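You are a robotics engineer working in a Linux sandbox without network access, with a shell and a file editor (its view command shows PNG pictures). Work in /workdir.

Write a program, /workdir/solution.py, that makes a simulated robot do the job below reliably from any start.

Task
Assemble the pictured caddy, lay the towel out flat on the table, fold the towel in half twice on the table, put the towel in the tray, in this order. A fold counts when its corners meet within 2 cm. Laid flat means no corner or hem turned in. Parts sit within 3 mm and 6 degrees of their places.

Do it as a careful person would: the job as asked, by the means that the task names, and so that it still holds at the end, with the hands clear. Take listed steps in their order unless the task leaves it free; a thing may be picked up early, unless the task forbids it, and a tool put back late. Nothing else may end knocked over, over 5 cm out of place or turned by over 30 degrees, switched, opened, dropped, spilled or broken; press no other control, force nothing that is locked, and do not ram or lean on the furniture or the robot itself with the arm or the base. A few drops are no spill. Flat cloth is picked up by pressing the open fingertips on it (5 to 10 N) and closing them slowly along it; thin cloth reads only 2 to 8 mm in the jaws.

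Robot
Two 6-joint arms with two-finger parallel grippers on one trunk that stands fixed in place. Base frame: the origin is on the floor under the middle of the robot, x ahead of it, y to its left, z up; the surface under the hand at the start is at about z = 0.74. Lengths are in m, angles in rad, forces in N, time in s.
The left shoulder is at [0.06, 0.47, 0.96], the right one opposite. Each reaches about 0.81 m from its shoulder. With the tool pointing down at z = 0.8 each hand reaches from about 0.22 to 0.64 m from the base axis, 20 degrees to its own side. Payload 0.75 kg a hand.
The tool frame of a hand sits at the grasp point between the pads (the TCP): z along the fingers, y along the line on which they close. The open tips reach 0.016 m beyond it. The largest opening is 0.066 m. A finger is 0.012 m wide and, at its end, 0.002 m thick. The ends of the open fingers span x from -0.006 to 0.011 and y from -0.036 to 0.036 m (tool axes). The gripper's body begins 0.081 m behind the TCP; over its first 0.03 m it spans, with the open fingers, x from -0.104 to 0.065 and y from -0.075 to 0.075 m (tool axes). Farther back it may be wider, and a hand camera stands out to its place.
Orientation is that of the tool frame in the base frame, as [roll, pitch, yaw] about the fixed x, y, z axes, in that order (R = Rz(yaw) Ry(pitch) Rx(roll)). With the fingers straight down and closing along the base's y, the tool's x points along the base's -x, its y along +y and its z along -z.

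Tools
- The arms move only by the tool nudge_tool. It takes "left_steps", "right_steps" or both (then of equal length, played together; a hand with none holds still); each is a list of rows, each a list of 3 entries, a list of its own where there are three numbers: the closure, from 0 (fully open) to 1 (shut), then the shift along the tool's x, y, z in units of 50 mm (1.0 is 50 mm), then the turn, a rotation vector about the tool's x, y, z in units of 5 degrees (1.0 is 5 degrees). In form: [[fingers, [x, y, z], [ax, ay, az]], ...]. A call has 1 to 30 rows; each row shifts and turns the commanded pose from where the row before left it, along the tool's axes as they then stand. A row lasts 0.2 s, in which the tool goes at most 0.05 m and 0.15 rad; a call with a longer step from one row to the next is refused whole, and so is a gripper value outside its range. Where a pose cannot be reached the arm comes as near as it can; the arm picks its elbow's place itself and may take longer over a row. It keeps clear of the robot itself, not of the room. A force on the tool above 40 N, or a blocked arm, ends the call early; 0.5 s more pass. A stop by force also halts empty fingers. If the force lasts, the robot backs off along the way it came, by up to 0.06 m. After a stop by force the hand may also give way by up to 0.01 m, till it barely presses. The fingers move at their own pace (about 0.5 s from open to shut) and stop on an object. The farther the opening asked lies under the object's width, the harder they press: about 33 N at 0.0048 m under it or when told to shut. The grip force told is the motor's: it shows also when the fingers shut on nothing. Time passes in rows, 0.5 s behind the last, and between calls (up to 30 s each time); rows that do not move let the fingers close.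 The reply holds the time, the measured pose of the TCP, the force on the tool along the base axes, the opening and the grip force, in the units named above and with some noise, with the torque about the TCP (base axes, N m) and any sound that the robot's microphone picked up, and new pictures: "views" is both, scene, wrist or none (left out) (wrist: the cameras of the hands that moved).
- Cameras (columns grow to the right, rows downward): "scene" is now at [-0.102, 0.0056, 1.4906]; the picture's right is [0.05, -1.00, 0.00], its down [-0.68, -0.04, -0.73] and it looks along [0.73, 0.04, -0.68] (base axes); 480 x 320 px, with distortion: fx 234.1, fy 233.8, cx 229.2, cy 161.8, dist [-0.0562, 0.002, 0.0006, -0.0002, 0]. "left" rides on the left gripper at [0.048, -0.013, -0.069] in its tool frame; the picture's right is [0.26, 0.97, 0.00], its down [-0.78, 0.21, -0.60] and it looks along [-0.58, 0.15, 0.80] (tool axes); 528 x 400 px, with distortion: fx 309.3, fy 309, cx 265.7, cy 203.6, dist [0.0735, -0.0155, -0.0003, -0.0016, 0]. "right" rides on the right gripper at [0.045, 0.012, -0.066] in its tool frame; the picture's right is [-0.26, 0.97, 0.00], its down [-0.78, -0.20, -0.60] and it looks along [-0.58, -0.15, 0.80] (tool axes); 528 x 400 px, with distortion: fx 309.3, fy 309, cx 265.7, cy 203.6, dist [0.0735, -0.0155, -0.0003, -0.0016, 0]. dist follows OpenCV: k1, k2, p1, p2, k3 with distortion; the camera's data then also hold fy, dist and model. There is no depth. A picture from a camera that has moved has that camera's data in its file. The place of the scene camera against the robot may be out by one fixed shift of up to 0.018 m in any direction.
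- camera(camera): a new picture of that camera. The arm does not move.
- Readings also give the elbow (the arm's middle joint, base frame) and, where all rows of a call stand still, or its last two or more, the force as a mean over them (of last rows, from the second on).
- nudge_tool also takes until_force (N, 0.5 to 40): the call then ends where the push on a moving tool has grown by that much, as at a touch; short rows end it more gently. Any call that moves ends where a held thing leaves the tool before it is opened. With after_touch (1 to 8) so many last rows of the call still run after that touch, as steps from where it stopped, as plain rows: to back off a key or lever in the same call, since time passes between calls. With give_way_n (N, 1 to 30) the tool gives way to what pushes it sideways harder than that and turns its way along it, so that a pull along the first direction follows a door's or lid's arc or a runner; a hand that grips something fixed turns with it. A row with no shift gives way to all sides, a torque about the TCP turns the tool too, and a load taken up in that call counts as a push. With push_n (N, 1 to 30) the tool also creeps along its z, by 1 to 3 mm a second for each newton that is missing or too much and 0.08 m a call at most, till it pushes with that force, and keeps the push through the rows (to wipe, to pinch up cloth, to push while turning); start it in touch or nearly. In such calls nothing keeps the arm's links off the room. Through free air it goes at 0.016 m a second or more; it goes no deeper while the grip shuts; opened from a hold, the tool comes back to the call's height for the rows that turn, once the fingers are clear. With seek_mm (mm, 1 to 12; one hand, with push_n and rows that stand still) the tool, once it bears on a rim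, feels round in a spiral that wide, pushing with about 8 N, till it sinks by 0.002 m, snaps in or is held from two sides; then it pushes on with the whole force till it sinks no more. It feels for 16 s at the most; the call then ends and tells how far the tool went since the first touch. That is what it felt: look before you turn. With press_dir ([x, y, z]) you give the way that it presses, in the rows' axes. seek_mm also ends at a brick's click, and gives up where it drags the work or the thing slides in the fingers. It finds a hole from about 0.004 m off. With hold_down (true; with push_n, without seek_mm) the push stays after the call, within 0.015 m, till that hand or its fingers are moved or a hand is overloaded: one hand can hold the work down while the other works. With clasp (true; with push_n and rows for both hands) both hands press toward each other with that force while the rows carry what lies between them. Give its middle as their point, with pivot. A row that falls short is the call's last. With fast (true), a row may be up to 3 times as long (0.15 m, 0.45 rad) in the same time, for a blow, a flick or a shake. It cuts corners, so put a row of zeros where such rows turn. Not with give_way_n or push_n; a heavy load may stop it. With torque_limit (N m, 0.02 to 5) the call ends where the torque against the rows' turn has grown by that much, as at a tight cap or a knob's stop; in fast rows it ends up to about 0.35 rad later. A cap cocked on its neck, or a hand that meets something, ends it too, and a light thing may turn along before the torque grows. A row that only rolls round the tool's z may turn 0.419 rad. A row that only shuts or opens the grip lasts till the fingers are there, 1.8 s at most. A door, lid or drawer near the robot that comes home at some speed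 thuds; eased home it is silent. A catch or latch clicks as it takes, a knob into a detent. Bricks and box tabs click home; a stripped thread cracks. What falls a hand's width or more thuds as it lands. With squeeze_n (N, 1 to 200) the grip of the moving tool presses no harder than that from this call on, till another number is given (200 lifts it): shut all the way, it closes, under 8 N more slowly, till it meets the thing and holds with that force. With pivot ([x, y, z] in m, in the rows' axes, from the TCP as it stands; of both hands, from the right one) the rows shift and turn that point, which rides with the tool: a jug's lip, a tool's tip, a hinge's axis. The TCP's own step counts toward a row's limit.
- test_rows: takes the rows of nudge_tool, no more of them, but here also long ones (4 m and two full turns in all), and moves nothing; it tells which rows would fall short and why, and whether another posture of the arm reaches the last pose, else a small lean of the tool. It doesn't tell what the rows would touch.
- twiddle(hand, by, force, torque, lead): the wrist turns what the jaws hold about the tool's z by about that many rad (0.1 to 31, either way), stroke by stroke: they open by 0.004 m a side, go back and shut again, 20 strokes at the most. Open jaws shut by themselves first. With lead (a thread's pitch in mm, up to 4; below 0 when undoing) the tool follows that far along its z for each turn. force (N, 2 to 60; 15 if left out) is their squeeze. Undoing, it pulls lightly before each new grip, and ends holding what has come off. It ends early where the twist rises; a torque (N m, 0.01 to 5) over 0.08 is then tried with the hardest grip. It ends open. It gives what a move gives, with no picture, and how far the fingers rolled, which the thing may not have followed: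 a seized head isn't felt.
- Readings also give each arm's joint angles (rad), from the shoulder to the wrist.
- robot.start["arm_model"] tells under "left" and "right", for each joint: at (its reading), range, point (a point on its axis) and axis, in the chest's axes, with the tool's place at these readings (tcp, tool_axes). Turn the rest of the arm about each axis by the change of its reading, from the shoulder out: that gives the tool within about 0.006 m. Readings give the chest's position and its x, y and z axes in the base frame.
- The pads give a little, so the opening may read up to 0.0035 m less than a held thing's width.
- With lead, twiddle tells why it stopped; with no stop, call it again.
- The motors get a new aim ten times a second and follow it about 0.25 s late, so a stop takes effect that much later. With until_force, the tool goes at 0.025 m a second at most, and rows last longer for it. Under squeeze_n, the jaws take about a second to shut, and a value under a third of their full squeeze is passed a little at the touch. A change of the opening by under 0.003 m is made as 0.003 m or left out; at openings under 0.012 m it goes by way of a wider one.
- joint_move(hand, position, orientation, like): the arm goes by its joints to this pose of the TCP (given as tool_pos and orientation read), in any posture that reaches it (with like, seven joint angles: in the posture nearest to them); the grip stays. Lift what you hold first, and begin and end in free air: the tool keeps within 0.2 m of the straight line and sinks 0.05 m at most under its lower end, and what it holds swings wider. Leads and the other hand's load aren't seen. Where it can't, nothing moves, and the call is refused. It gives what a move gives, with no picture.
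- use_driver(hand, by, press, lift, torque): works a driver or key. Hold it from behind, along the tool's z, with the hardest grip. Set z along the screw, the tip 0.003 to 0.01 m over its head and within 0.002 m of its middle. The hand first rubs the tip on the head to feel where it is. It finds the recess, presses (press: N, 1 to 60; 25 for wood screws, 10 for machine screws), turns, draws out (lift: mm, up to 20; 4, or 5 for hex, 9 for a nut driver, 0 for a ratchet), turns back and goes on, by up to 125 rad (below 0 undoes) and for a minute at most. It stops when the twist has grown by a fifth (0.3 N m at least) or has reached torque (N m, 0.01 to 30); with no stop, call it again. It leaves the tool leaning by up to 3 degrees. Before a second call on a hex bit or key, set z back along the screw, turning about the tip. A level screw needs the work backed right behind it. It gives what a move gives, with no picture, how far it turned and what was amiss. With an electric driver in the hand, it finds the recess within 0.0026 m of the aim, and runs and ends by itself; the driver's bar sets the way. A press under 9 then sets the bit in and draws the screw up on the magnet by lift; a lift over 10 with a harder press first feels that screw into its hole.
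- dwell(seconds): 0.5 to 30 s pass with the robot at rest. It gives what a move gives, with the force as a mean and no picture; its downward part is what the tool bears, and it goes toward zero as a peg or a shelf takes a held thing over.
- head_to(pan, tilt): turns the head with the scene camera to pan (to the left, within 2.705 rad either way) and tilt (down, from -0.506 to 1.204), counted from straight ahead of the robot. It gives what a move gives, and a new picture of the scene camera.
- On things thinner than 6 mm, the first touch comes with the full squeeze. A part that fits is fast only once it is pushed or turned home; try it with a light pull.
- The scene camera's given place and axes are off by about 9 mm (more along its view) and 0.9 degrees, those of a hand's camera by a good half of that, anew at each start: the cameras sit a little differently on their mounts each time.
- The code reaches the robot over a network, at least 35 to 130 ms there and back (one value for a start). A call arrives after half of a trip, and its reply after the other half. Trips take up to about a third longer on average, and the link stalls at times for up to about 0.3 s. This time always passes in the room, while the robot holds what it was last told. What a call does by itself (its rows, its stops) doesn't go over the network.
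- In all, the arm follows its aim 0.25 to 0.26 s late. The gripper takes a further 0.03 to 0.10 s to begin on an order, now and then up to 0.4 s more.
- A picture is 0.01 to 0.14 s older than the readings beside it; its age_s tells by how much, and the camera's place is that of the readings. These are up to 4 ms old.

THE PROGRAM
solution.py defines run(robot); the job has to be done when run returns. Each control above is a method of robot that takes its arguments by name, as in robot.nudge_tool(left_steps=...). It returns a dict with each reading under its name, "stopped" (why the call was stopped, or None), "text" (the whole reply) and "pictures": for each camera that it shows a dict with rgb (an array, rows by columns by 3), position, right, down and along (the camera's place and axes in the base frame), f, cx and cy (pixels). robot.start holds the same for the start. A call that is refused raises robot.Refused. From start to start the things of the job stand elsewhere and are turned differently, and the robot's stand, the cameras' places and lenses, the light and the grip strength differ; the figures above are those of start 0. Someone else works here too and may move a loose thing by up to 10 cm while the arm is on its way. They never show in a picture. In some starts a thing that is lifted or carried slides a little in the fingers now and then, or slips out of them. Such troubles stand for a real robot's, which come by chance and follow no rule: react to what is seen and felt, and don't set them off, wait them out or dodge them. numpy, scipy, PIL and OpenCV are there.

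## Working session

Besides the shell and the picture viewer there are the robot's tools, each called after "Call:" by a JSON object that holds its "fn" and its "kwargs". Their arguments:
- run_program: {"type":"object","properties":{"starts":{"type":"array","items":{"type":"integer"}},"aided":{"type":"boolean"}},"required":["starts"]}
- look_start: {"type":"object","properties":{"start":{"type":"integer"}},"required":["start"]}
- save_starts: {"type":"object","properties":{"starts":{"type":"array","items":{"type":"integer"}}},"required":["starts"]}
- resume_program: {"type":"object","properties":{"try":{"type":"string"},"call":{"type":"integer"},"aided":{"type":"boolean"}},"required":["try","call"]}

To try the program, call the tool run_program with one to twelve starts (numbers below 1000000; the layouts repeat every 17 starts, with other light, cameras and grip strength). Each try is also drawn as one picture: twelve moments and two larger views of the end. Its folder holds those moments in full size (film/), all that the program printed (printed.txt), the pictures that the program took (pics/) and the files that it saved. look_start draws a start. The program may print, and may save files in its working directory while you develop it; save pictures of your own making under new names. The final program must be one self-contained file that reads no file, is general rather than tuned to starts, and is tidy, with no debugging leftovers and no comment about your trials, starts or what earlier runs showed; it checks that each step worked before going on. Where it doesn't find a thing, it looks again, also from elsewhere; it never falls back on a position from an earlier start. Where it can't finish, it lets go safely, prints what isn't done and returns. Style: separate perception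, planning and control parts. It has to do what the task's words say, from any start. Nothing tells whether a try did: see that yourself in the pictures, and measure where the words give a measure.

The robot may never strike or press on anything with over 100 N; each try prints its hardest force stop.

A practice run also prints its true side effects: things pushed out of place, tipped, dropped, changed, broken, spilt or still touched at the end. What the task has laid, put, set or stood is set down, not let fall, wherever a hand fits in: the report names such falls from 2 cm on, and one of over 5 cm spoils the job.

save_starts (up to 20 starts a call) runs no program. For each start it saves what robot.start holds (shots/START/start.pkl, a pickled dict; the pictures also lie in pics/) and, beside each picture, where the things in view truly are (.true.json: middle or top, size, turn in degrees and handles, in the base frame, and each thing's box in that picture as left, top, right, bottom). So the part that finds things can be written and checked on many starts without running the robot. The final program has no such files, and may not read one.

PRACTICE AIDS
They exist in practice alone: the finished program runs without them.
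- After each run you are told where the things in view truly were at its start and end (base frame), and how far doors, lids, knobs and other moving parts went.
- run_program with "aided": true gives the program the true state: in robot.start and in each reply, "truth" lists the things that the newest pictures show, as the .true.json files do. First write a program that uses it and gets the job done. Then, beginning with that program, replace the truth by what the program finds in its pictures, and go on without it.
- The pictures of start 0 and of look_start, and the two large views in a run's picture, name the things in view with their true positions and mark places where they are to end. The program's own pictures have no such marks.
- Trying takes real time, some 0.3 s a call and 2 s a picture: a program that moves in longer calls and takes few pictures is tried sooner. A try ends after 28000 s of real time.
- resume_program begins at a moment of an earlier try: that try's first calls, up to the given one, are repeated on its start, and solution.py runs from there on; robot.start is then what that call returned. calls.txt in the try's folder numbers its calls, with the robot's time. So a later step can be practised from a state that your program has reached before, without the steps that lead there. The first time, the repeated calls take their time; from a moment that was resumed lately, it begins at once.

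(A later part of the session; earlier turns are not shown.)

```bash
cd /workdir; cat src/20_fit.py
```

```text
# ======================================================================================
# Perception: pictures, and fitting shapes of known size to their edges
# ======================================================================================

FINE = 4  # searches that reach no more pixels than this go by any edge, wider ones by colour
WOOD, WHITE = (0.0, 0.0), (-0.2, -0.27)  # colours, counted from that of the table top
TEAL, OLIVE, YELLOW = (-0.95, -0.18), (-0.27, 0.2), (-0.12, 0.11)


def tones(rgb):
    """Per pixel: two log colour ratios, which hardly change with the light, and log brightness."""
    logs = np.log(rgb + 8)
    return np.dstack([logs[..., 0] - logs[..., 1], logs[..., 1] - logs[..., 2], logs.mean(2)])


def sample(image, pixels):
    pixels = np.asarray(pixels, np.float32)
    return cv2.remap(image, pixels[..., 0], pixels[..., 1], cv2.INTER_LINEAR,
                     borderMode=cv2.BORDER_REPLICATE)


def lookup(mask, pixels, outside=False):
    """The values of a mask at the pixels nearest to the given ones."""
    column, row = np.moveaxis(np.clip(np.round(pixels), -1, 9999).astype(int), -1, 0)
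    inside = (column >= 0) & (row >= 0) & (column < mask.shape[1]) & (row < mask.shape[0])
    return np.where(inside, mask[row * inside, column * inside], outside)


def disc(radius):
    return cv2.getStructuringElement(cv2.MORPH_ELLIPSE, (2 * radius + 1, 2 * radius + 1))


def grown(mask, radius):
    return cv2.dilate(mask.astype(np.uint8), disc(radius)) > 0


def shrunk(mask, radius):
    return cv2.erode(mask.astype(np.uint8), disc(radius)) > 0


def fill_hull(image, pixels, value=1):
    hull = cv2.convexHull(np.round(np.clip(pixels, -4000, 4000)).astype(np.int32))
    cv2.fillConvexPoly(image, hull, value)


class Camera:
    """A camera's lens, its colour cast and the error of its mount."""

    def __init__(self, picture, model=None, joints=None, width=None):
        self.model = model
        self.seat = stated_pose(picture)  # on the tool, or in the room for the scene camera
        self.mount = Unknown(0.02, 0.02, 0.02, 0.012, 0.012, 0.018)
        if model:
            self.seat, self.mount = inverse(model.tool(joints)) @ self.seat, model.mount
        self.focal = np.array([picture["f"], picture["fy"]])
        self.centre = np.array([picture["cx"], picture["cy"]])
        self.distortion = np.array(picture["dist"], float)
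        self.wood = np.zeros(3, np.float32)
        self.wood = wood_tone(View(self, picture, joints, width))

    def pose(self):
        return self.seat @ small_pose(self.mount.value)

    def project(self, local):
        x, y = np.moveaxis(local[..., :2] / np.maximum(local[..., 2:], 1e-3), -1, 0)
        k1, k2, p1, p2, _ = self.distortion
        r2 = np.minimum(x * x + y * y, 2.5)
        gain = 1 + k1 * r2 + k2 * r2 * r2
        bent = [x * gain + 2 * p1 * x * y + p2 * (r2 + 2 * x * x),
                y * gain + 2 * p2 * x * y + p1 * (r2 + 2 * y * y)]
        return np.stack(bent, -1) * self.focal + self.centre

    def rays(self, pixels):
        plain = (np.asarray(pixels, float).reshape(-1, 1, 2) - self.centre) / self.focal
        flat = cv2.undistortPoints(plain, np.eye(3), self.distortion).reshape(-1, 2)
        return unit(np.c_[flat, np.ones(len(flat))])


def stated_pose(picture):
    """The camera's pose as the robot reports it."""
    u, _, v = np.linalg.svd(np.column_stack([picture[k] for k in ("right", "down", "along")]))
    return pose(u @ v, picture["position"])


def finger_lines(camera_side, side):
    """The back, end and inner edge of one finger as its hand's camera sees them: three lines
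    in the tool frame, with y counted from the pad."""
    if side == camera_side:
        corner, end, back = [9.8, 2.2, 13.4], [[9.8, 0.9, 13.4], [-0.3, 0.9, 13.9]], [0.193, 0.456, -1]
    else:
        corner, end, back = [8.9, 0.2, 15.3], [[8.9, -0.7, 15.3], [-1.4, -0.7, 15.1]], [0.221, 0.367, -1]
    corner, end, back, inner = np.array(corner), np.array(end), np.array(back), np.array([-0.345, 0.093, -1])
    return [np.array(line) * [1, side, 1] / 1000 for line in
            ([corner + 30 * back, corner + 2 * back], end, [end[1] + 2 * inner, end[1] + 35 * inner])]


class View:
    """One picture. Its pose follows the calibration of the camera that took it."""

    def __init__(self, camera, picture, joints=None, width=None):
        self.camera, self.joints, self.width = camera, joints, width
        self.rgb = picture["rgb"]
        self.smooth = cv2.GaussianBlur(self.rgb.astype(np.float32), (0, 0), 0.8)
        self.tones = tones(self.smooth) - camera.wood
        if camera.wood.any():
            self.tones[(self.smooth[..., 0] > 248) & (self.smooth[..., 2] > 200), :2] = WHITE  # overexposed
        self.clear = self.unhidden()

    def tool(self):
        return np.eye(4) if self.joints is None else self.camera.model.tool(self.joints)

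    def pose(self):
        return self.tool() @ self.camera.pose()

    def eye(self):
        return self.pose()[:3, 3]

    def project(self, points):
        """Pixels of points in the base frame; those behind the camera land far outside."""
        local = apply(inverse(self.pose()), points)
        return np.where(local[..., 2:] > 0.005, self.camera.project(local), -1e4)

    def rays(self, pixels):
        return self.camera.rays(pixels) @ self.pose()[:3, :3].T

    def on_level(self, pixels, z):
        rays, eye = self.rays(pixels), self.eye()
        return eye + rays * ((z - eye[2]) / np.minimum(rays[:, 2:], -1e-6))

    def unhidden(self):
        """Mask of the pixels that show neither the black arms nor this hand's fingers."""
        value = cv2.GaussianBlur(self.rgb.max(2), (0, 0), 1.0)
        dark = (value < 0.27 * np.percentile(value, 90)) & (self.tones[..., 0] > -0.5)
        hidden = grown(shrunk(dark, 2 if self.joints is None else 5), 2 if self.joints is None else 5)
        hidden = hidden.astype(np.uint8)
        if self.joints is not None:
            for side in (1, -1):
                back, end, inner = finger_lines(np.sign(self.camera.seat[1, 3]), side)
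                points = np.vstack([back, end, inner, 2 * back[0] - back[1], 2 * inner[1] - inner[0]])
                fill_hull(hidden, self.project(apply(self.tool(), points + [0, side * self.width / 2, 0])))
        hidden[[0, 1, -1]] = hidden[:, [0, -1]] = 1
        return ~grown(hidden, 2 if self.joints is None else 4)

    def likeness(self, colour, tolerance):
        """From 1 where a pixel has this colour to 0 where it is far from it."""
        offset = (self.tones[..., :2] - np.float32(colour)) / tolerance
        return np.exp(-0.5 * (offset**2).sum(2))


def wood_tone(view):
    """The colour of the table top in this picture: the commonest warm colour on it."""
    grid = np.stack(np.meshgrid(np.arange(0.33, 0.75, 0.005), np.arange(-0.9, 0.36, 0.005), [TABLE]), -1)
    pixels = view.project(grid.reshape(-1, 3))
    colours = sample(view.tones, pixels[lookup(view.clear, pixels)][None])[0, :, :2]
    centre = np.median(colours[colours[:, 0] > np.percentile(colours[:, 0], 70)], 0)
    for _ in range(4):
        centre = colours[np.linalg.norm(colours - centre, axis=1) < 0.1].mean(0)
    return np.float32([*centre, 0])


class Shape:
    """A thing's form: convex solids that make its outline, and rims that show inside it. The
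    solids of a shape without rims are stacked along z, and their outlines show on each other."""

    def __init__(self, colour, solids, rims=()):
        self.colour, self.solids, self.rims = colour, solids, rims
        self.points = np.vstack(solids or [np.zeros(3)])
        self.middle = (self.points.min(0) + self.points.max(0)) / 2

    def foreign(self, colours):
        """How unlike this thing some colours are; a thing without a colour is black."""
        if self.colour is None:
            return np.maximum(colours[..., 2], 4.0)
        return np.linalg.norm(colours[..., :2] - self.colour, axis=-1)


class Body:
    """A shape at a pose, in the room or (held) in the frame of the tool that looks at it. The
    pose is uncertain by a turn round its middle and a shift, along the axes of that frame. Its
    `cargo` tells the poses on it of other shapes, which move with it."""

    RESTING = (1e-5, 1e-5, 0.3, 0.03, 0.03, 1e-6)
    FREE = (0.1, 0.1, 0.1, 0.005, 0.005, 0.004)

    def __init__(self, shape, origin, spread=RESTING, held=False, cargo=()):
        self.shape, self.origin, self.held, self.cargo = shape, origin, held, dict(cargo)
        self.error = Unknown(*spread)
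        self.support, self.shown, self.clarity = 0.0, 0, 0.0

    def pose(self, view=None):
        middle = apply(self.origin, self.shape.middle)
        frame = shifted(small_pose(self.error.value) @ shifted(self.origin, -middle), middle)
        return view.tool() @ frame if self.held and view else frame

    def loose(self, spread=FREE):
        return Body(self.shape, self.pose(), spread, self.held, self.cargo)

    def group(self):
        return [self] + [Rider(self, shape) for shape in self.cargo]

    def fixed(self):
        return self.loose((1e-6,) * 6)

    def may_show(self, view):
        """Mask of the pixels at which this body can be seen."""
        return view.clear

    @property
    def place(self):
        return self.pose()[:3, 3]

    @property
    def middle(self):
        return apply(self.pose(), self.shape.middle)

    @property
    def yaw(self):
        return bearing(self.pose()[:3, 0])


class Rider(Body):
    """A piece of another body's cargo."""

    def __init__(self, carrier, shape):
        super().__init__(shape, carrier.cargo[shape])
        self.carrier, self.error = carrier, carrier.error

    def pose(self, view=None):
        return self.carrier.pose(view) @ self.origin


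class Finger(Body):
    """One finger of a hand, as seen by that hand's camera."""

    def __init__(self, view, side):
        lines = [line[::-side] for line in finger_lines(np.sign(view.camera.seat[1, 3]), side)]
        super().__init__(Shape(None, [], lines), np.eye(4), (0.003,) * 3 + (0.0002,) * 3, held=True)
        self.camera, self.side = view.camera, side

    def pose(self, view=None):
        return super().pose(view) @ pose(position=(0, self.side * view.width / 2, 0))

    def may_show(self, view):
        return np.full(view.clear.shape, view.camera is self.camera)


def spaced(line, pixels, spacing):
    """Evenly spaced points along a line in space whose vertices show at these pixels."""
    run = np.r_[0, np.cumsum(np.minimum(np.linalg.norm(np.diff(pixels, axis=0), axis=1), 900))]
    stations = np.arange(spacing / 2, run[-1] - 0.5, spacing)
    return tuple(np.stack([np.interp(stations + ahead, run, c) for c in line.T], -1) for ahead in (0, 0.5))


class Edges:
    """The edges of one body that a view should show, and where they are found in it."""

    def __init__(self, view, body, others, spacing):
        self.view, self.body = view, body
        frame = body.pose(view)
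        to_camera = inverse(view.pose()) @ frame
        cover = np.zeros(view.clear.shape, np.uint8)
        for other in others:
            if other is not body and self.covers(other):
                for solid in other.shape.solids:
                    pixels = view.project(apply(other.pose(view), solid))
                    if (pixels > -1e4).all():
                        fill_hull(cover, pixels)
        free = body.may_show(view) & ~grown(cover, 3)
        own, eye = np.zeros_like(cover), inverse(to_camera)[2, 3]
        lines = [(line, not body.shape.solids, free) for line in body.shape.rims]
        for solid in sorted(body.shape.solids, key=lambda solid: abs(eye - np.clip(eye, solid[:, 2].min(), solid[:, 2].max()))):
            local = apply(to_camera, solid)
            if (local[:, 2] > 0.005).all():
                order = cv2.convexHull(np.float32(local[:, :2] / local[:, 2:]), returnPoints=False)[:, 0]
                lines.append((solid[np.r_[order, order[0]]], True, free & ~grown(own, 1) if own.any() else free))
                fill_hull(own, view.camera.project(local))
        found = [(np.zeros((0, 3)), np.zeros((0, 2)), np.zeros((0, 2)), np.zeros(0, bool))]
        for line, outline, visible in lines:
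            points, ahead = spaced(line, view.project(apply(frame, line)), spacing)
            pixels = view.project(apply(frame, points))
            along = unit(view.project(apply(frame, ahead)) - pixels)
            normals = np.c_[along[:, 1], -along[:, 0]]
            at_outline = ~lookup(own, pixels + 2 * normals).astype(bool) | (not outline) & (lookup(own, pixels - 2 * normals) == 0)
            keep = lookup(visible, pixels) & ((at_outline == outline) | (not body.shape.rims))
            found.append((points[keep], pixels[keep], normals[keep], at_outline[keep] & outline))
        self.points, self.pixels, self.normals, self.outline = map(np.concatenate, zip(*found))
        self.free = free

    def covers(self, other):
        """Whether the other body is the one in front where the two overlap in the picture."""
        if not (other.shape.solids and self.body.shape.solids):
            return not self.body.held
        view, eye = self.view, self.view.eye()
        ranges = []
        for body in (other, self.body):
            points = apply(body.pose(view), body.shape.points)
            ranges.append((points[:, 2].min(), points[:, 2].max(), length(points.mean(0) - eye)))
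        (low, high, far), (own_low, own_high, own_far) = ranges
        if low > own_low + 0.003 or own_low > low + 0.003:
            return low > own_low or (high > own_high + 0.003 and far < own_far)
        return high > own_high + 0.01 or far < own_far

    def profiles(self, image, steps):
        """What an image shows on lines across the edges."""
        across = self.pixels[:, None] + steps[:, None] * self.normals[:, None]
        along = self.normals[:, None, ::-1] * [1, -1]
        return sum(sample(image, across + k * along) for k in (-1.5, 0, 1.5)) / 3

    def contrast(self, steps):
        """How sharply the picture changes between each of these steps and the next but one."""
        profile = self.profiles(self.view.smooth, steps)
        slope = (profile[:, 2:] - profile[:, :-2]) / (profile.mean((1, 2), keepdims=True) + 13)
        grey = slope.mean(2, keepdims=True)
        return np.linalg.norm(0.4 * grey + 1.2 * (slope - grey), axis=2)

    def search(self, reach):
        """Moves each point to the best edge within `reach` pixels across it."""
        self.weights = np.zeros(len(self.points))
        if not len(self.points):
            return self
        steps = np.arange(-reach - 1.5, reach + 1.6, 0.5)
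        across = self.pixels[:, None] + steps[:, None] * self.normals[:, None]
        if reach > FINE:
            foreign = self.body.shape.foreign(self.profiles(self.view.tones, steps))
            change = (foreign[:, 2:] - foreign[:, :-2]) * self.outline[:, None]
        else:
            change = self.contrast(steps)
        before, middle, after = change[:, :-2], change[:, 1:-1], change[:, 2:]
        steps, across = steps[2:-2], across[:, 2:-2]
        peaks = (middle > before) & (middle >= after) & (middle > 0.015) & lookup(self.free, across)
        merit = peaks * np.sqrt(np.clip(middle, 0, 0.15)) * np.exp(-0.8 * (steps / reach)**2)
        best = np.arange(len(merit)), merit.argmax(1)
        bend = np.minimum(before[best] - 2 * middle[best] + after[best], -1e-6)
        offset = steps[best[1]] + np.clip(0.25 * (before[best] - after[best]) / bend, -0.25, 0.25)
        self.pixels = self.pixels + offset[:, None] * self.normals
        self.weights = peaks[best] * np.clip(middle[best] / 0.06, 0, 1)
        return self

    def relative(self):
        return inverse(self.view.pose()) @ self.body.pose(self.view)

    def residuals(self):
        seen = self.view.camera.project(apply(self.relative(), self.points))
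        return ((seen - self.pixels) * self.normals).sum(1)

    def slopes(self, unknowns):
        """Derivatives of the residuals by the numbers in these unknowns."""
        camera, relative, step = self.view.camera, self.relative(), 1e-5
        local = apply(relative, self.points)
        seen = camera.project(local)
        pull = np.stack([((camera.project(local + step * axis) - seen) * self.normals).sum(1)
                         for axis in np.eye(3)], 1) / step
        back = inverse(relative)
        involved = [self.body.error, camera.mount] + (camera.model.unknowns if camera.model else [])
        twists = []
        for unknown in unknowns:
            for i in range(len(unknown.value)):
                motion = np.eye(4)
                if unknown in involved:
                    unknown.value[i] += step
                    motion = self.relative() @ back
                    unknown.value[i] -= step
                twists.append([motion[2, 1], motion[0, 2], motion[1, 0], *motion[:3, 3]])
        return np.c_[np.cross(local, pull), pull] @ np.array(twists).T / step


def fit(views, bodies, reaches, others=(), calibrate=()):
    """Moves the bodies, and the unknowns in `calibrate`, till their edges lie on those in the
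    views. Each body then tells how many points of its edges are `shown` in the views, and as
    `support` the share of them that was found there."""
    unknowns = list(dict.fromkeys(body.error for body in bodies)) + list(calibrate)
    spread = np.concatenate([unknown.spread for unknown in unknowns])
    everything = list(bodies) + list(others)
    for reach in reaches:
        spacing = 5 if reach <= 6 else 9
        matches = [Edges(view, body, everything, spacing).search(reach) for view in views for body in bodies]
        useful = [edges for edges in matches if edges.weights.any()]
        if not useful:
            break
        slopes = np.vstack([edges.slopes(unknowns) for edges in useful]) * spread
        weights = np.concatenate([edges.weights for edges in useful])
        residuals = np.concatenate([edges.residuals() for edges in useful])
        values = np.concatenate([unknown.value for unknown in unknowns]) / spread
        noise, change = max(reach / 4, 0.6), np.zeros(len(values))
        for scale in (2 * noise, 1.5 * noise, noise, noise):
            trust = weights / (1 + ((residuals + slopes @ change) / scale)**2) / (2 * noise)**2
            change = -np.linalg.solve(slopes.T @ (slopes * trust[:, None]) + np.eye(len(values)),
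                                      slopes.T @ (trust * residuals) + values)
        for unknown, part in zip(unknowns, np.split(change * spread, np.cumsum([len(u.value) for u in unknowns]))):
            unknown.value += part
    for body in bodies:
        own = [edges for edges in matches if edges.body is body and len(edges.points)]
        hits = [(np.abs(edges.residuals()) < 1.3) & (edges.weights > 0) for edges in own]
        hits = np.concatenate(hits + [np.zeros(5, bool)])
        body.support, body.shown = float(hits.mean()), len(hits) - 5
    return matches


def scan(views, bodies, unknown, reach, others=()):
    """Tries many values for the six numbers of an unknown, and takes those at which the bodies'
    edges meet the most contrast, within `reach` pixels. Returns how much that stands out."""
    matches = [Edges(view, body, [*bodies, *others], 6) for view in views for body in bodies]
    matches = [edges for edges in matches if len(edges.points)]
    if not matches:
        return 0.0
    contrast = np.vstack([edges.contrast(np.arange(-reach - 0.5, reach + 0.6, 0.5)) for edges in matches])
    evidence = np.sqrt(np.clip(contrast / 0.08, 0, 1))
    evidence -= gaussian_filter1d(evidence, 10, axis=1)
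    slopes = np.float32(np.vstack([edges.slopes([unknown]) for edges in matches]) * unknown.spread)
    random, best, points = np.random.default_rng(0), np.zeros((1, 6)), np.arange(len(slopes))
    for scale, blur, count in ((1.0, 4, 1200), (0.4, 3, 600), (0.2, 2, 400), (0.08, 1, 300)):
        trials = np.vstack([best, best[np.arange(count) % len(best)] + scale * random.normal(size=(count, 6))])
        columns = np.clip(2 * (np.float32(trials) @ slopes.T + reach) + 0.5, 0, 4 * reach).astype(int)
        scores = gaussian_filter1d(evidence, blur, axis=1)[points, columns].sum(1) / (len(points) + 20)
        scores -= 0.001 * (trials**2).sum(1)
        best = trials[np.argsort(-scores)[:6]]
    unknown.value += best[0] * unknown.spread
    return float(scores.max())
```

```bash
cd /workdir; cat src/22_things.py src/23_parts.py; cat dev/cw.py dev/exp/c2.py dev/wrap.py
```

```text
# ======================================================================================
# Perception: the rigid things
# ======================================================================================

def outline(half_x, half_y, z, radius=0.0, x=0.0):
    """A level, closed line: a rectangle with rounded corners, or a circle."""
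    points = []
    for quarter, (sx, sy) in enumerate(((1, 1), (-1, 1), (-1, -1), (1, -1))):
        for angle in (quarter + np.linspace(0, 1, 9 if radius else 1)) * np.pi / 2:
            points.append([x + sx * (half_x - radius), sy * (half_y - radius), z] + radius * heading(angle))
    return np.array(points + points[:1])


def circle(radius, z, x=0.0):
    return outline(radius, radius, z, radius, x)


def prism(half_x, half_y, low, high, radius=0.0, x=0.0):
    return np.vstack([outline(half_x, half_y, z, radius, x) for z in (low, high)])


def rounded_box(half_x, half_y, height, bevel, radius=None):
    """A box whose level edges are rounded by `bevel`, and its upright ones by `radius`."""
    rings = []
    for angle in np.linspace(0, np.pi / 2, 4):
        inset, rise = bevel * (1 - np.cos(angle)), bevel * (1 - np.sin(angle))
        rings.append(prism(half_x - inset, half_y - inset, rise, height - rise, (radius or bevel) - inset + 1e-5))
    return np.vstack(rings)


TRAY_SIZE, TRAY_FLOOR = np.array([0.31, 0.24, 0.029]), 0.004
TRAY = Shape(WHITE, [rounded_box(0.155, 0.12, TRAY_SIZE[2], 0.002, 0.02)])
BOARD_HEIGHT = 0.008
BOARD = Shape(YELLOW, [rounded_box(0.095, 0.09, 0.009, 0.0034, 0.008)])
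CADDY_FLOOR, CADDY_TOP, WELL_X, RING_X = 0.0145, 0.0215, -0.0347, 0.0477
CADDY = Shape(WHITE,
              [rounded_box(0.0817, 0.038, CADDY_FLOOR, 0.0034), prism(0.0464, 0.035, CADDY_FLOOR, CADDY_TOP, x=WELL_X),
               prism(0.031, 0.031, CADDY_FLOOR, CADDY_TOP, 0.031, RING_X)],
              [outline(0.0414, 0.03, CADDY_TOP, x=WELL_X), outline(0.0464, 0.035, CADDY_TOP, x=WELL_X),
               circle(0.0275, CADDY_TOP, RING_X), circle(0.031, CADDY_TOP, RING_X)])
CUP = Shape(TEAL, [prism(0.026, 0.026, 0, 0.05, 0.026)], [circle(0.026, 0.05), circle(0.023, 0.05)])
SOAP = Shape(OLIVE, [rounded_box(0.0337, 0.022, 0.024, 0.004)])
GRID = Shape(WHITE, [prism(0.039, 0.028, 0.0188, 0.0198)],
             [np.array([[x, -0.024, 0.0198], [x, 0.024, 0.0198]]) for x in np.arange(-0.033, 0.034, 0.006)]
             + [np.array([[-0.039, y, 0.0198], [0.039, y, 0.0198]]) for y in (-0.024, 0.024)])
BRUSH = Shape(WOOD, [np.vstack([circle(radius / 1000, z / 1000) for radius, z in part]) for part in (
    ((18.2, 0), (15, 21.5)), ((18.6, 21.5), (18.6, 29.5)), ((18.6, 29.5), (9, 37)), ((9, 37), (9, 57)),
    ((9, 57), (11.7, 61), (13.4, 66), (13.3, 71), (12.8, 76), (11.2, 80.5), (7.8, 84)), ((7.8, 84), (7.8, 84.1)))])
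LEAFLET = Shape(WHITE, [np.array([[x, y, z] for x, z in ((0, 0), (0.135, 0.265), (0.139, 0.263), (0.004, 0)) for y in (-0.21, 0.21)])])
TABLE_EDGE = Shape(WOOD, [], [np.linspace([0.0, 0.0, 0.0], [0.0, -1.0, 0.0], 40)])


class Chart:
    """A map of a part of the table, seen from straight above."""

    def __init__(self, low, high, cell):
        self.low, self.cell = np.array(low[:2], float), cell
        xs, ys = (np.arange(a, b, cell) for a, b in zip(low[:2], high[:2]))
        self.xy = np.stack(np.meshgrid(xs, ys, indexing="ij"), -1)
        self.shape = self.xy.shape[:2]

    def cells(self, points):
        """Column and row of points."""
        return ((np.asarray(points)[..., :2] - self.low) / self.cell)[..., ::-1]

    def places(self, cells):
        return np.asarray(cells, float)[..., ::-1] * self.cell + self.low

    def pixels(self, view, z):
        return view.project(np.dstack([self.xy, np.full(self.shape, z)]))

    def merge(self, views, images, z, least=False):
        """The mean (or the least) of what the views' images show at height z, and how many
        views show it."""
        pixels = [self.pixels(view, z) for view in views]
        seen = np.array([lookup(view.clear, own) for view, own in zip(views, pixels)])
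        values = np.array([sample(image.astype(np.float32), own) for image, own in zip(images, pixels)])
        count = np.float32(seen.sum(0))
        if least:
            return values.min(0, where=seen, initial=1e6) * (count > 0), count
        return (values * seen).sum(0) / np.maximum(count, 1), count

    def match(self, evidence, line, yaws, margin):
        """Where a footprint fits best, with evidence inside it and none in a margin round it.
        Returns the score (1 at best), the place and the yaw."""
        half = int((np.linalg.norm(line[:, :2], axis=1).max() + margin) / self.cell) + 2
        best = (-np.inf, None, None)
        for yaw in yaws:
            inside = np.zeros((2 * half + 1,) * 2, np.uint8)
            fill_hull(inside, (line @ rot_z(yaw).T)[:, 1::-1] / self.cell + half)
            rim = grown(inside, round(margin / self.cell)) & (inside == 0)
            template = np.float32(inside / inside.sum() - rim / rim.sum()) / 2
            scores = cv2.filter2D(np.float32(evidence), -1, template, borderType=cv2.BORDER_CONSTANT)
            _, score, _, cell = cv2.minMaxLoc(scores)
            if score > best[0]:
                best = (score, self.places(cell), yaw)
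        return best


def whiteness(view):
    """0 on the wood, 1 on white and grey things."""
    return np.clip(view.tones[..., :2] @ np.float32(WHITE) / np.dot(WHITE, WHITE), 0, 1)


def spot(views, chart, images, line, z, yaws, margin):
    """A first guess at a thing's place, from images that are 1 on it and 0 elsewhere."""
    share, count = chart.merge(views, images, z)
    return chart.match((2 * share - 1) * (count > 0), line, yaws, margin)


def spot_tray(views):
    chart = Chart((0.2, -0.7), (0.85, 0.35), 0.005)
    images = [view.likeness(WHITE, 0.11) > 0.5 for view in views]
    score, xy, yaw = spot(views, chart, images, outline(0.155, 0.12, 0), TABLE + 0.02,
                          np.radians(np.arange(-90, 90, 4)), 0.02)
    return Body(TRAY, pose(rot_z(yaw), point(xy, TABLE))) if score > 0.4 else None


def spot_table_edges(views):
    """The near and the left edge of the table, as bodies whose x axis points off the table."""
    chart = Chart((0.1, -0.8), (0.75, 0.85), 0.004)
    share, count = chart.merge(views, [view.likeness(WOOD, 0.11) > 0.5 for view in views], TABLE)
    wood, seen = share > 0.5, count > 0
    near = np.argmin(np.cumsum(wood.sum(1) / np.maximum(seen.sum(1), 20) - 0.2))
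    left = np.argmax(np.cumsum(wood[near:].sum(0) / np.maximum(seen[near:].sum(0), 20) - 0.2))
    x, y = chart.xy[near, left]
    return (Body(TABLE_EDGE, pose(rot_z(np.pi), (x, y - 1.04, TABLE)), (1e-5, 1e-5, 0.03, 0.03, 1e-5, 1e-6)),
            Body(TABLE_EDGE, pose(rot_z(np.pi / 2), (x + 0.04, y, TABLE)), (1e-5, 1e-5, 0.03, 1e-5, 0.03, 1e-6)))


def spot_leaflet(view):
    """The leaflet that leans behind the tray, by the wood beside and in front of it."""
    def border(gap):
        bottom = [[-gap, y, max(gap, 0) * 0] if gap > 0 else [-0.45 * gap, y, -0.89 * gap] for y in np.linspace(-0.2, 0.2, 12)]
        return bottom + [[0.45 * rise, side * (0.21 + gap), 0.89 * rise] for rise in np.linspace(0.01, 0.1, 6) for side in (1, -1)]

    white, best = np.float32(whiteness(view)), (0.3, None)
    places = np.stack(np.meshgrid(np.arange(0.6, 0.95, 0.008), np.arange(-0.6, 0.1, 0.008), [TABLE]), -1).reshape(-1, 1, 3)
    for yaw in np.arange(-0.4, 0.41, 0.04):
        inside, outside = (sample(white, view.project(places + np.array(border(gap)) @ rot_z(yaw).T)) for gap in (-0.008, 0.012))
        scores = (inside - outside).mean(1)
        if scores.max() > best[0]:
            best = scores.max(), Body(LEAFLET, pose(rot_z(yaw), places[scores.argmax(), 0]))
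    return best[1]
# ======================================================================================
# Perception: the parts of the caddy
# ======================================================================================

def inside_footprint(body, places, margin):
    """Whether places on the table lie under a body, or within a margin of it."""
    corners = np.float32(apply(body.pose(), body.shape.points)[:, :2])
    hull = cv2.convexHull(corners)[:, 0]
    sides = unit(np.roll(hull, -1, 0) - hull)
    normals = np.c_[sides[:, 1], -sides[:, 0]]
    return (places[..., :2] @ normals.T - (hull * normals).sum(1)).max(-1) < margin


def filled(points):
    """The points of a shape, and those under them on its base."""
    return np.vstack([points, points * [1, 1, 0]])


def lying(shape, middle, rotation, level):
    """The pose in which a shape has its middle over a place and its lowest point on a level."""
    points = filled(shape.points) - shape.middle
    return pose(rotation, point(middle, level - (points @ rotation.T)[:, 2].min()) - rotation @ shape.middle)


def clarity(views, body, others):
    """How well the edges of a body and its cargo stand out in the views."""
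    return scan(views, body.group(), Unknown(*np.zeros(6)), 10, others)


def refine(views, guess, others, reach=20, spread=Body.FREE):
    """The body round a guess whose edges fit those in the views. Since edges are easily taken for
    their neighbours, a fit far from the guess has to be clearly better than a near one."""
    fits = []
    for width in np.multiply.outer((0.3, 1.0), spread):
        body = guess.loose(width)
        scan(views, body.group(), body.error, reach, others)
        fits.append(body := body.loose(width))
        fit(views, body.group(), [3, 2, 2], others)
        body.clarity = clarity(views, body, others)
    near, far = fits
    return far if far.clarity > 1.12 * near.clarity else near


def bristliness(view):
    """1 where a picture shows small patches that are much darker than the wood round them."""
    light, wood = view.tones[..., 2], np.float32((view.likeness(WOOD, 0.06) > 0.5) & view.clear)
    level = cv2.blur(light * wood, (81, 81)) / np.maximum(cv2.blur(wood, (81, 81)), 0.01)
    dark = np.minimum(cv2.morphologyEx(light, cv2.MORPH_CLOSE, disc(9)), level) - light
    return np.clip(dark / 0.25 - 0.6, 0, 1) * (view.tones[..., 1] > -0.1)


class PartFinder:
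    """Finds the caddy and its parts in views of the table."""

    def __init__(self, views, fixtures, bare, middle):
        self.views, self.others, self.hints = views, list(fixtures), []
        self.chart = Chart(middle - 0.34, middle + 0.34, 0.003)
        self.open = bare(self.chart.xy)
        for body in fixtures:
            self.open &= ~inside_footprint(body, self.chart.xy, 0.0)

    def spot(self, images, line, height, yaws, margin):
        share, count = self.chart.merge(self.views, images, TABLE + height)
        return self.chart.match(np.where(self.open & (count > 0), 2 * share - 1, -1), line, yaws, margin)[1:]

    def resting(self, shape, middle, rotation, spread):
        """A guess that has its middle over a place, and lies about as high as on the board."""
        return Body(shape, lying(shape, middle, rotation, TABLE + BOARD_HEIGHT / 2), spread)

    def best(self, guesses, spread=Body.FREE, keep=3):
        """The body that fits best, from some guesses and the hints at its shape. The search for
        other things then leaves it out."""
        guesses = sorted(guesses, key=lambda guess: -scan(self.views, guess.group(), guess.error, 24, self.others))[:keep]
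        guesses += [hint for hint in self.hints if hint.shape is guesses[0].shape]
        body = max((refine(self.views, guess, self.others, 10, spread) for guess in guesses), key=lambda body: body.clarity)
        self.others += body.group()
        return body

    def board(self):
        images = [view.likeness(YELLOW, 0.07) > 0.4 for view in self.views]
        xy, yaw = self.spot(images, outline(0.095, 0.09, 0), BOARD_HEIGHT, np.radians(np.arange(0, 180, 4)), 0.02)
        return Body(BOARD, pose(rot_z(yaw), point(xy, TABLE)))

    def caddy(self, before=None):
        """If the caddy was seen before, it still has that cargo, and its ring points the same way."""
        images = [np.maximum(whiteness(view), view.likeness(OLIVE, 0.07)) for view in self.views]
        xy, yaw = self.spot(images, outline(0.082, 0.038, 0), 0.018, np.radians(np.arange(0, 180, 4)), 0.012)
        spread = (1e-5, 1e-5, 0.04, 0.004, 0.004, 1e-6)
        yaws, cargo = ([before.yaw + wrap(yaw - before.yaw, np.pi)], before.cargo) if before else ([yaw, yaw + np.pi], {})
        caddy = self.best([Body(CADDY, pose(rot_z(yaw), point(xy, TABLE)), spread, cargo=cargo) for yaw in yaws], spread)
        self.open &= ~inside_footprint(caddy, self.chart.xy, 0.006)
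        return caddy

    def cup(self):
        xy, _ = self.spot([view.likeness(TEAL, 0.4) > 0.3 for view in self.views], circle(0.026, 0), 0.045, [0], 0.012)
        rotations = [np.eye(3)] + [rot_z(yaw) @ rot_y(tilt) for yaw in np.arange(8) * np.pi / 4 for tilt in (0.27, np.pi / 2)]
        cup = self.best([self.resting(CUP, xy, rotation, (0.08, 0.08, 0.25, 0.006, 0.006, 0.003)) for rotation in rotations])
        self.open &= ~inside_footprint(cup, self.chart.xy, 0.006)
        return cup

    def block(self, shape, images, half_x, half_y):
        xy, yaw = self.spot(images, outline(half_x, half_y, 0), 0.027, np.radians(np.arange(0, 180, 6)), 0.01)
        rotations = [np.eye(3)] + [turn(0.2 * heading(way)) for way in yaw + np.arange(4) * np.pi / 2]
        block = self.best([self.resting(shape, xy, rotation @ rot_z(yaw), (0.05, 0.05, 0.07, 0.003, 0.003, 0.003))
                           for rotation in rotations])
        self.open &= ~inside_footprint(block, self.chart.xy, 0.004)
        return block

    def soap(self):
        return self.block(SOAP, [view.likeness(OLIVE, 0.09) > 0.4 for view in self.views], 0.034, 0.022)

    def grid(self):
        return self.block(GRID, [whiteness(view) for view in self.views], 0.04, 0.028)

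    def brush(self):
        share, count = self.chart.merge(self.views, [bristliness(view) for view in self.views], TABLE + 0.019)
        evidence, guesses = share * self.open * count / (count + 1), []
        for _ in range(2):
            _, xy, _ = self.chart.match(evidence, circle(0.017, 0), [0], 0.015)
            evidence[np.linalg.norm(self.chart.xy - xy, axis=-1) < 0.05] = 0
            guesses.append(self.resting(BRUSH, xy + [0.005, 0], np.eye(3), (0.01, 0.01, 1e-5, 0.008, 0.008, 0.003)))
            for tilt, yaw in itertools.product((1.1, 1.68), np.arange(16) * np.pi / 8):
                rotation = rot_z(yaw) @ rot_y(tilt)
                guesses.append(self.resting(BRUSH, xy + 0.03 * rotation[:2, 2], rotation, (0.05, 0.05, 0.13, 0.005, 0.005, 0.003)))
        return self.best(guesses)
TN={'soap grid':'soap grid','cup':'brush cup','soap':'olive soap','brush':'pot brush'}
def cmpb(name,frame,shape,b):
    t=W.rig.robot.truth.get(name)
    if not t: return '%s c%.2f'%(name.split()[-1][:4],b.clarity)
    mid=shape.middle*[1,1,0]+[0,0,.01] if shape is GRID else shape.middle
    y=np.degrees(wrap(bearing(frame[:3,0])-np.radians(t['yaw']),np.pi))
    return '%s c%.2f %s t%.0f/%d'%(name.split()[-1][:4],b.clarity,mm(apply(frame,mid)-apply(W.toMine,t['centre'])),np.degrees(np.arccos(min(1,frame[2,2]))),t['tilt'])+(' y%.1f'%y if shape in (CADDY,GRID,SOAP) else '')
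def seat_truth(part):
    T=W.rig.robot.truth; c,t=T.get('sink caddy'),T.get(TN[part.name])
    if not c or not t: return ''
    d=rot_z(-np.radians(c['yaw']))@(np.array(t['centre'])-c['centre'])-part.seat[:3,3]*[1,1,0]
    return 'TRUE %s foot %d tilt %d'%(np.round(d[:2]*1000,1).tolist(),round(t['foot_top_z'][0]*1000-740),t['tilt'])+('' if part.is_round else ' yaw %d'%round(wrap(t['yaw']-c['yaw'],180)))
after(Assembly,'survey',lambda r,s,*a:note('survey #',W.rig.robot.n,cmpb('sink caddy',s.caddy.pose(),CADDY,s.caddy),*[cmpb(TN[p.name],b.pose(),p.shape,b) for p,b in s.bodies.items()]))
after(Assembly,'track',lambda b,s,p,v,sp:note(' track #',W.rig.robot.n,cmpb(TN[p.name],b.pose(),p.shape,b)))
after(Assembly,'pick_up',lambda r,s,p,h,f:(setattr(s,'H',h),note(' picked #',W.rig.robot.n,'w',s.arm.width,'pitch %.1f'%np.arctan2(h.frame[0,2],-h.frame[2,2]))))
def _load(r,s,p,v):
    d=s.load.pose()@inverse(s.H.frame); g=s.H.height*UP
    note(' load #',W.rig.robot.n,cmpb(TN[p.name],s.arm.tool@s.load.pose(),p.shape,s.load),'inhand',mm(apply(s.load.pose(),g)-apply(s.H.frame,g)),np.degrees(turn_vector(d[:3,:3])).round().astype(int).tolist())
after(Assembly,'check_load',_load)
def _sits(r,p,f):
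    note('SITS #',W.rig.robot.n,'t',round(W.rig.reading['t']),p.name,np.round((apply(f,p.shape.middle)-apply(p.seat,p.shape.middle))*1000,1).tolist(),'a%.1f'%np.degrees(r[2]),seat_truth(p))
after(Part,'misplacement',_sits)
def _ref(b,views,g,*a):
    if b.shape is CADDY and len(views)<4: note('  cad',len(views),cmpb('sink caddy',b.pose(),CADDY,b),b.shown)
after(globals(),'refine',_ref)
after(Assembly,'insert',lambda r,s,p,g:note(' in #',W.rig.robot.n,np.round(1000*(s.arm.tool@s.load.pose()-s.caddy.pose()@p.seat)[:3,3],1).tolist(),'F',s.arm.read('ft_force').tolist()))
@guarded
def run(robot):
    rig,w=setup(robot)
    Assembly(w).assemble()
    rig.look()
    note('END',*[p.name+' '+seat_truth(p) for p in PARTS])
import pickle, time, traceback, os
np.set_printoptions(precision=4,suppress=True,linewidth=200)
def note(*a):
    with open('notes.txt','a') as f: print(*a,file=f)
class Log:
    def __init__(s,robot):
        s.r=robot; s.Refused=robot.Refused; s.start=robot.start; s.n=0; s.truth={}; s.f=open('log.pkl','wb'); s.put('start',{},robot.start)
    def put(s,n,k,r):
        pickle.dump((n,k,r),s.f); s.f.flush()
        for t in r.get('truth',[]): s.truth[t['name']]=t
    def __getattr__(s,n):
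        def f(**k):
            t=time.time(); r=getattr(s.r,n)(**k); r['wall']=time.time()-t; s.n+=1; s.put(n,k,r)
            if r.get('stopped'): note('  stop #',s.n,r['stopped'][:70])
            return r
        return f
def guarded(fn):
    def run(robot):
        cv2.setNumThreads(1); t=time.time()
        try: fn(Log(robot))
        except Exception as e: note(traceback.format_exc()); print('EXC',repr(e)[:100])
        note('wall',round(time.time()-t),'cpu',round(time.process_time()))
    return run
def unknowns_of(rig): return rig.left.model.unknowns+rig.right.model.unknowns+[rig.camera.mount]
def save_state(w,key):
    rig=w.rig; pickle.dump(([u.value for u in unknowns_of(rig)],[b.pose() for b in (w.tray,w.near_edge,w.left_edge)],w.toMine,rig.camera.seat,rig.camera.wood),open(key,'wb'))
def load_state(w,key):
    rig=w.rig; vals,poses,w.toMine,rig.camera.seat,rig.camera.wood=pickle.load(open(key,'rb'))
    for u,v in zip(unknowns_of(rig),vals): u.value[:]=v
    w.tray,w.near_edge,w.left_edge=[Body(s,p) for s,p in zip((TRAY,TABLE_EDGE,TABLE_EDGE),poses)]
def setup(robot,fresh=False):
    global W
    num=os.getcwd().split('start')[-1]; key='/workdir/dev/cache/h%s.pkl'%num; k0='/workdir/dev/cache/start_%s.pkl'%num; now=robot.start
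    if now['t']>0: robot.start=pickle.load(open(k0,'rb'))
    else: pickle.dump(now,open(k0,'wb'))
    rig=Rig(robot); W=w=Workplace(rig); rig.reading.update(now); w.number=int(num)
    for a in (rig.left,rig.right): a.opening=0. if a.read('gripper_force')>3 or a.width<.001 else min(a.width+.0003,OPENING)
    if os.path.exists(key) and not fresh:
        if now['t']==0: rig.aim_head(); w.rest(rig.left,rig.right)
        load_state(w,key); w.leaflet=Body(LEAFLET,pickle.load(open(key+'l','rb'))) if os.path.exists(key+'l') else spot_leaflet(rig.look())
    else:
        w.calibrate(); note('cal',[round(b.support,2) for b in (w.tray,w.near_edge,w.left_edge)])
        R=rot_z(w.near_edge.yaw-np.pi); w.toMine=np.eye(4); t=robot.truth.get('tray') or robot.truth.get('towel tray')
        if t: w.toMine=pose(R,w.tray.place-R@point(t.get('centre') or t['top'],TABLE))
        save_state(w,key); pickle.dump(w.leaflet.pose(),open(key+'l','wb'))
    return rig,w
def corners(w,tag='',look=True):
    if 'towel' not in w.rig.robot.truth: return note(tag,'#',w.rig.robot.n)
    if look: w.rig.look()
    t=w.rig.robot.truth['towel']; c=apply(w.toMine,t['own_corners'])
    note(tag,'#',w.rig.robot.n,'t',round(w.rig.reading['t']),((c-[0,0,TABLE])*1000).round().astype(int).tolist(),'open',t.get('lies_open'),'top',t['top_z'])
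    return c
def after(owner,name,fn):
    old=owner[name] if isinstance(owner,dict) else getattr(owner,name)
    def new(*a,**k):
        r=old(*a,**k); fn(r,*a,**k); return r
    if isinstance(owner,dict): owner[name]=new
    else: setattr(owner,name,new)
mm=lambda x:np.round(np.array(x)*1000).astype(int).tolist()
```

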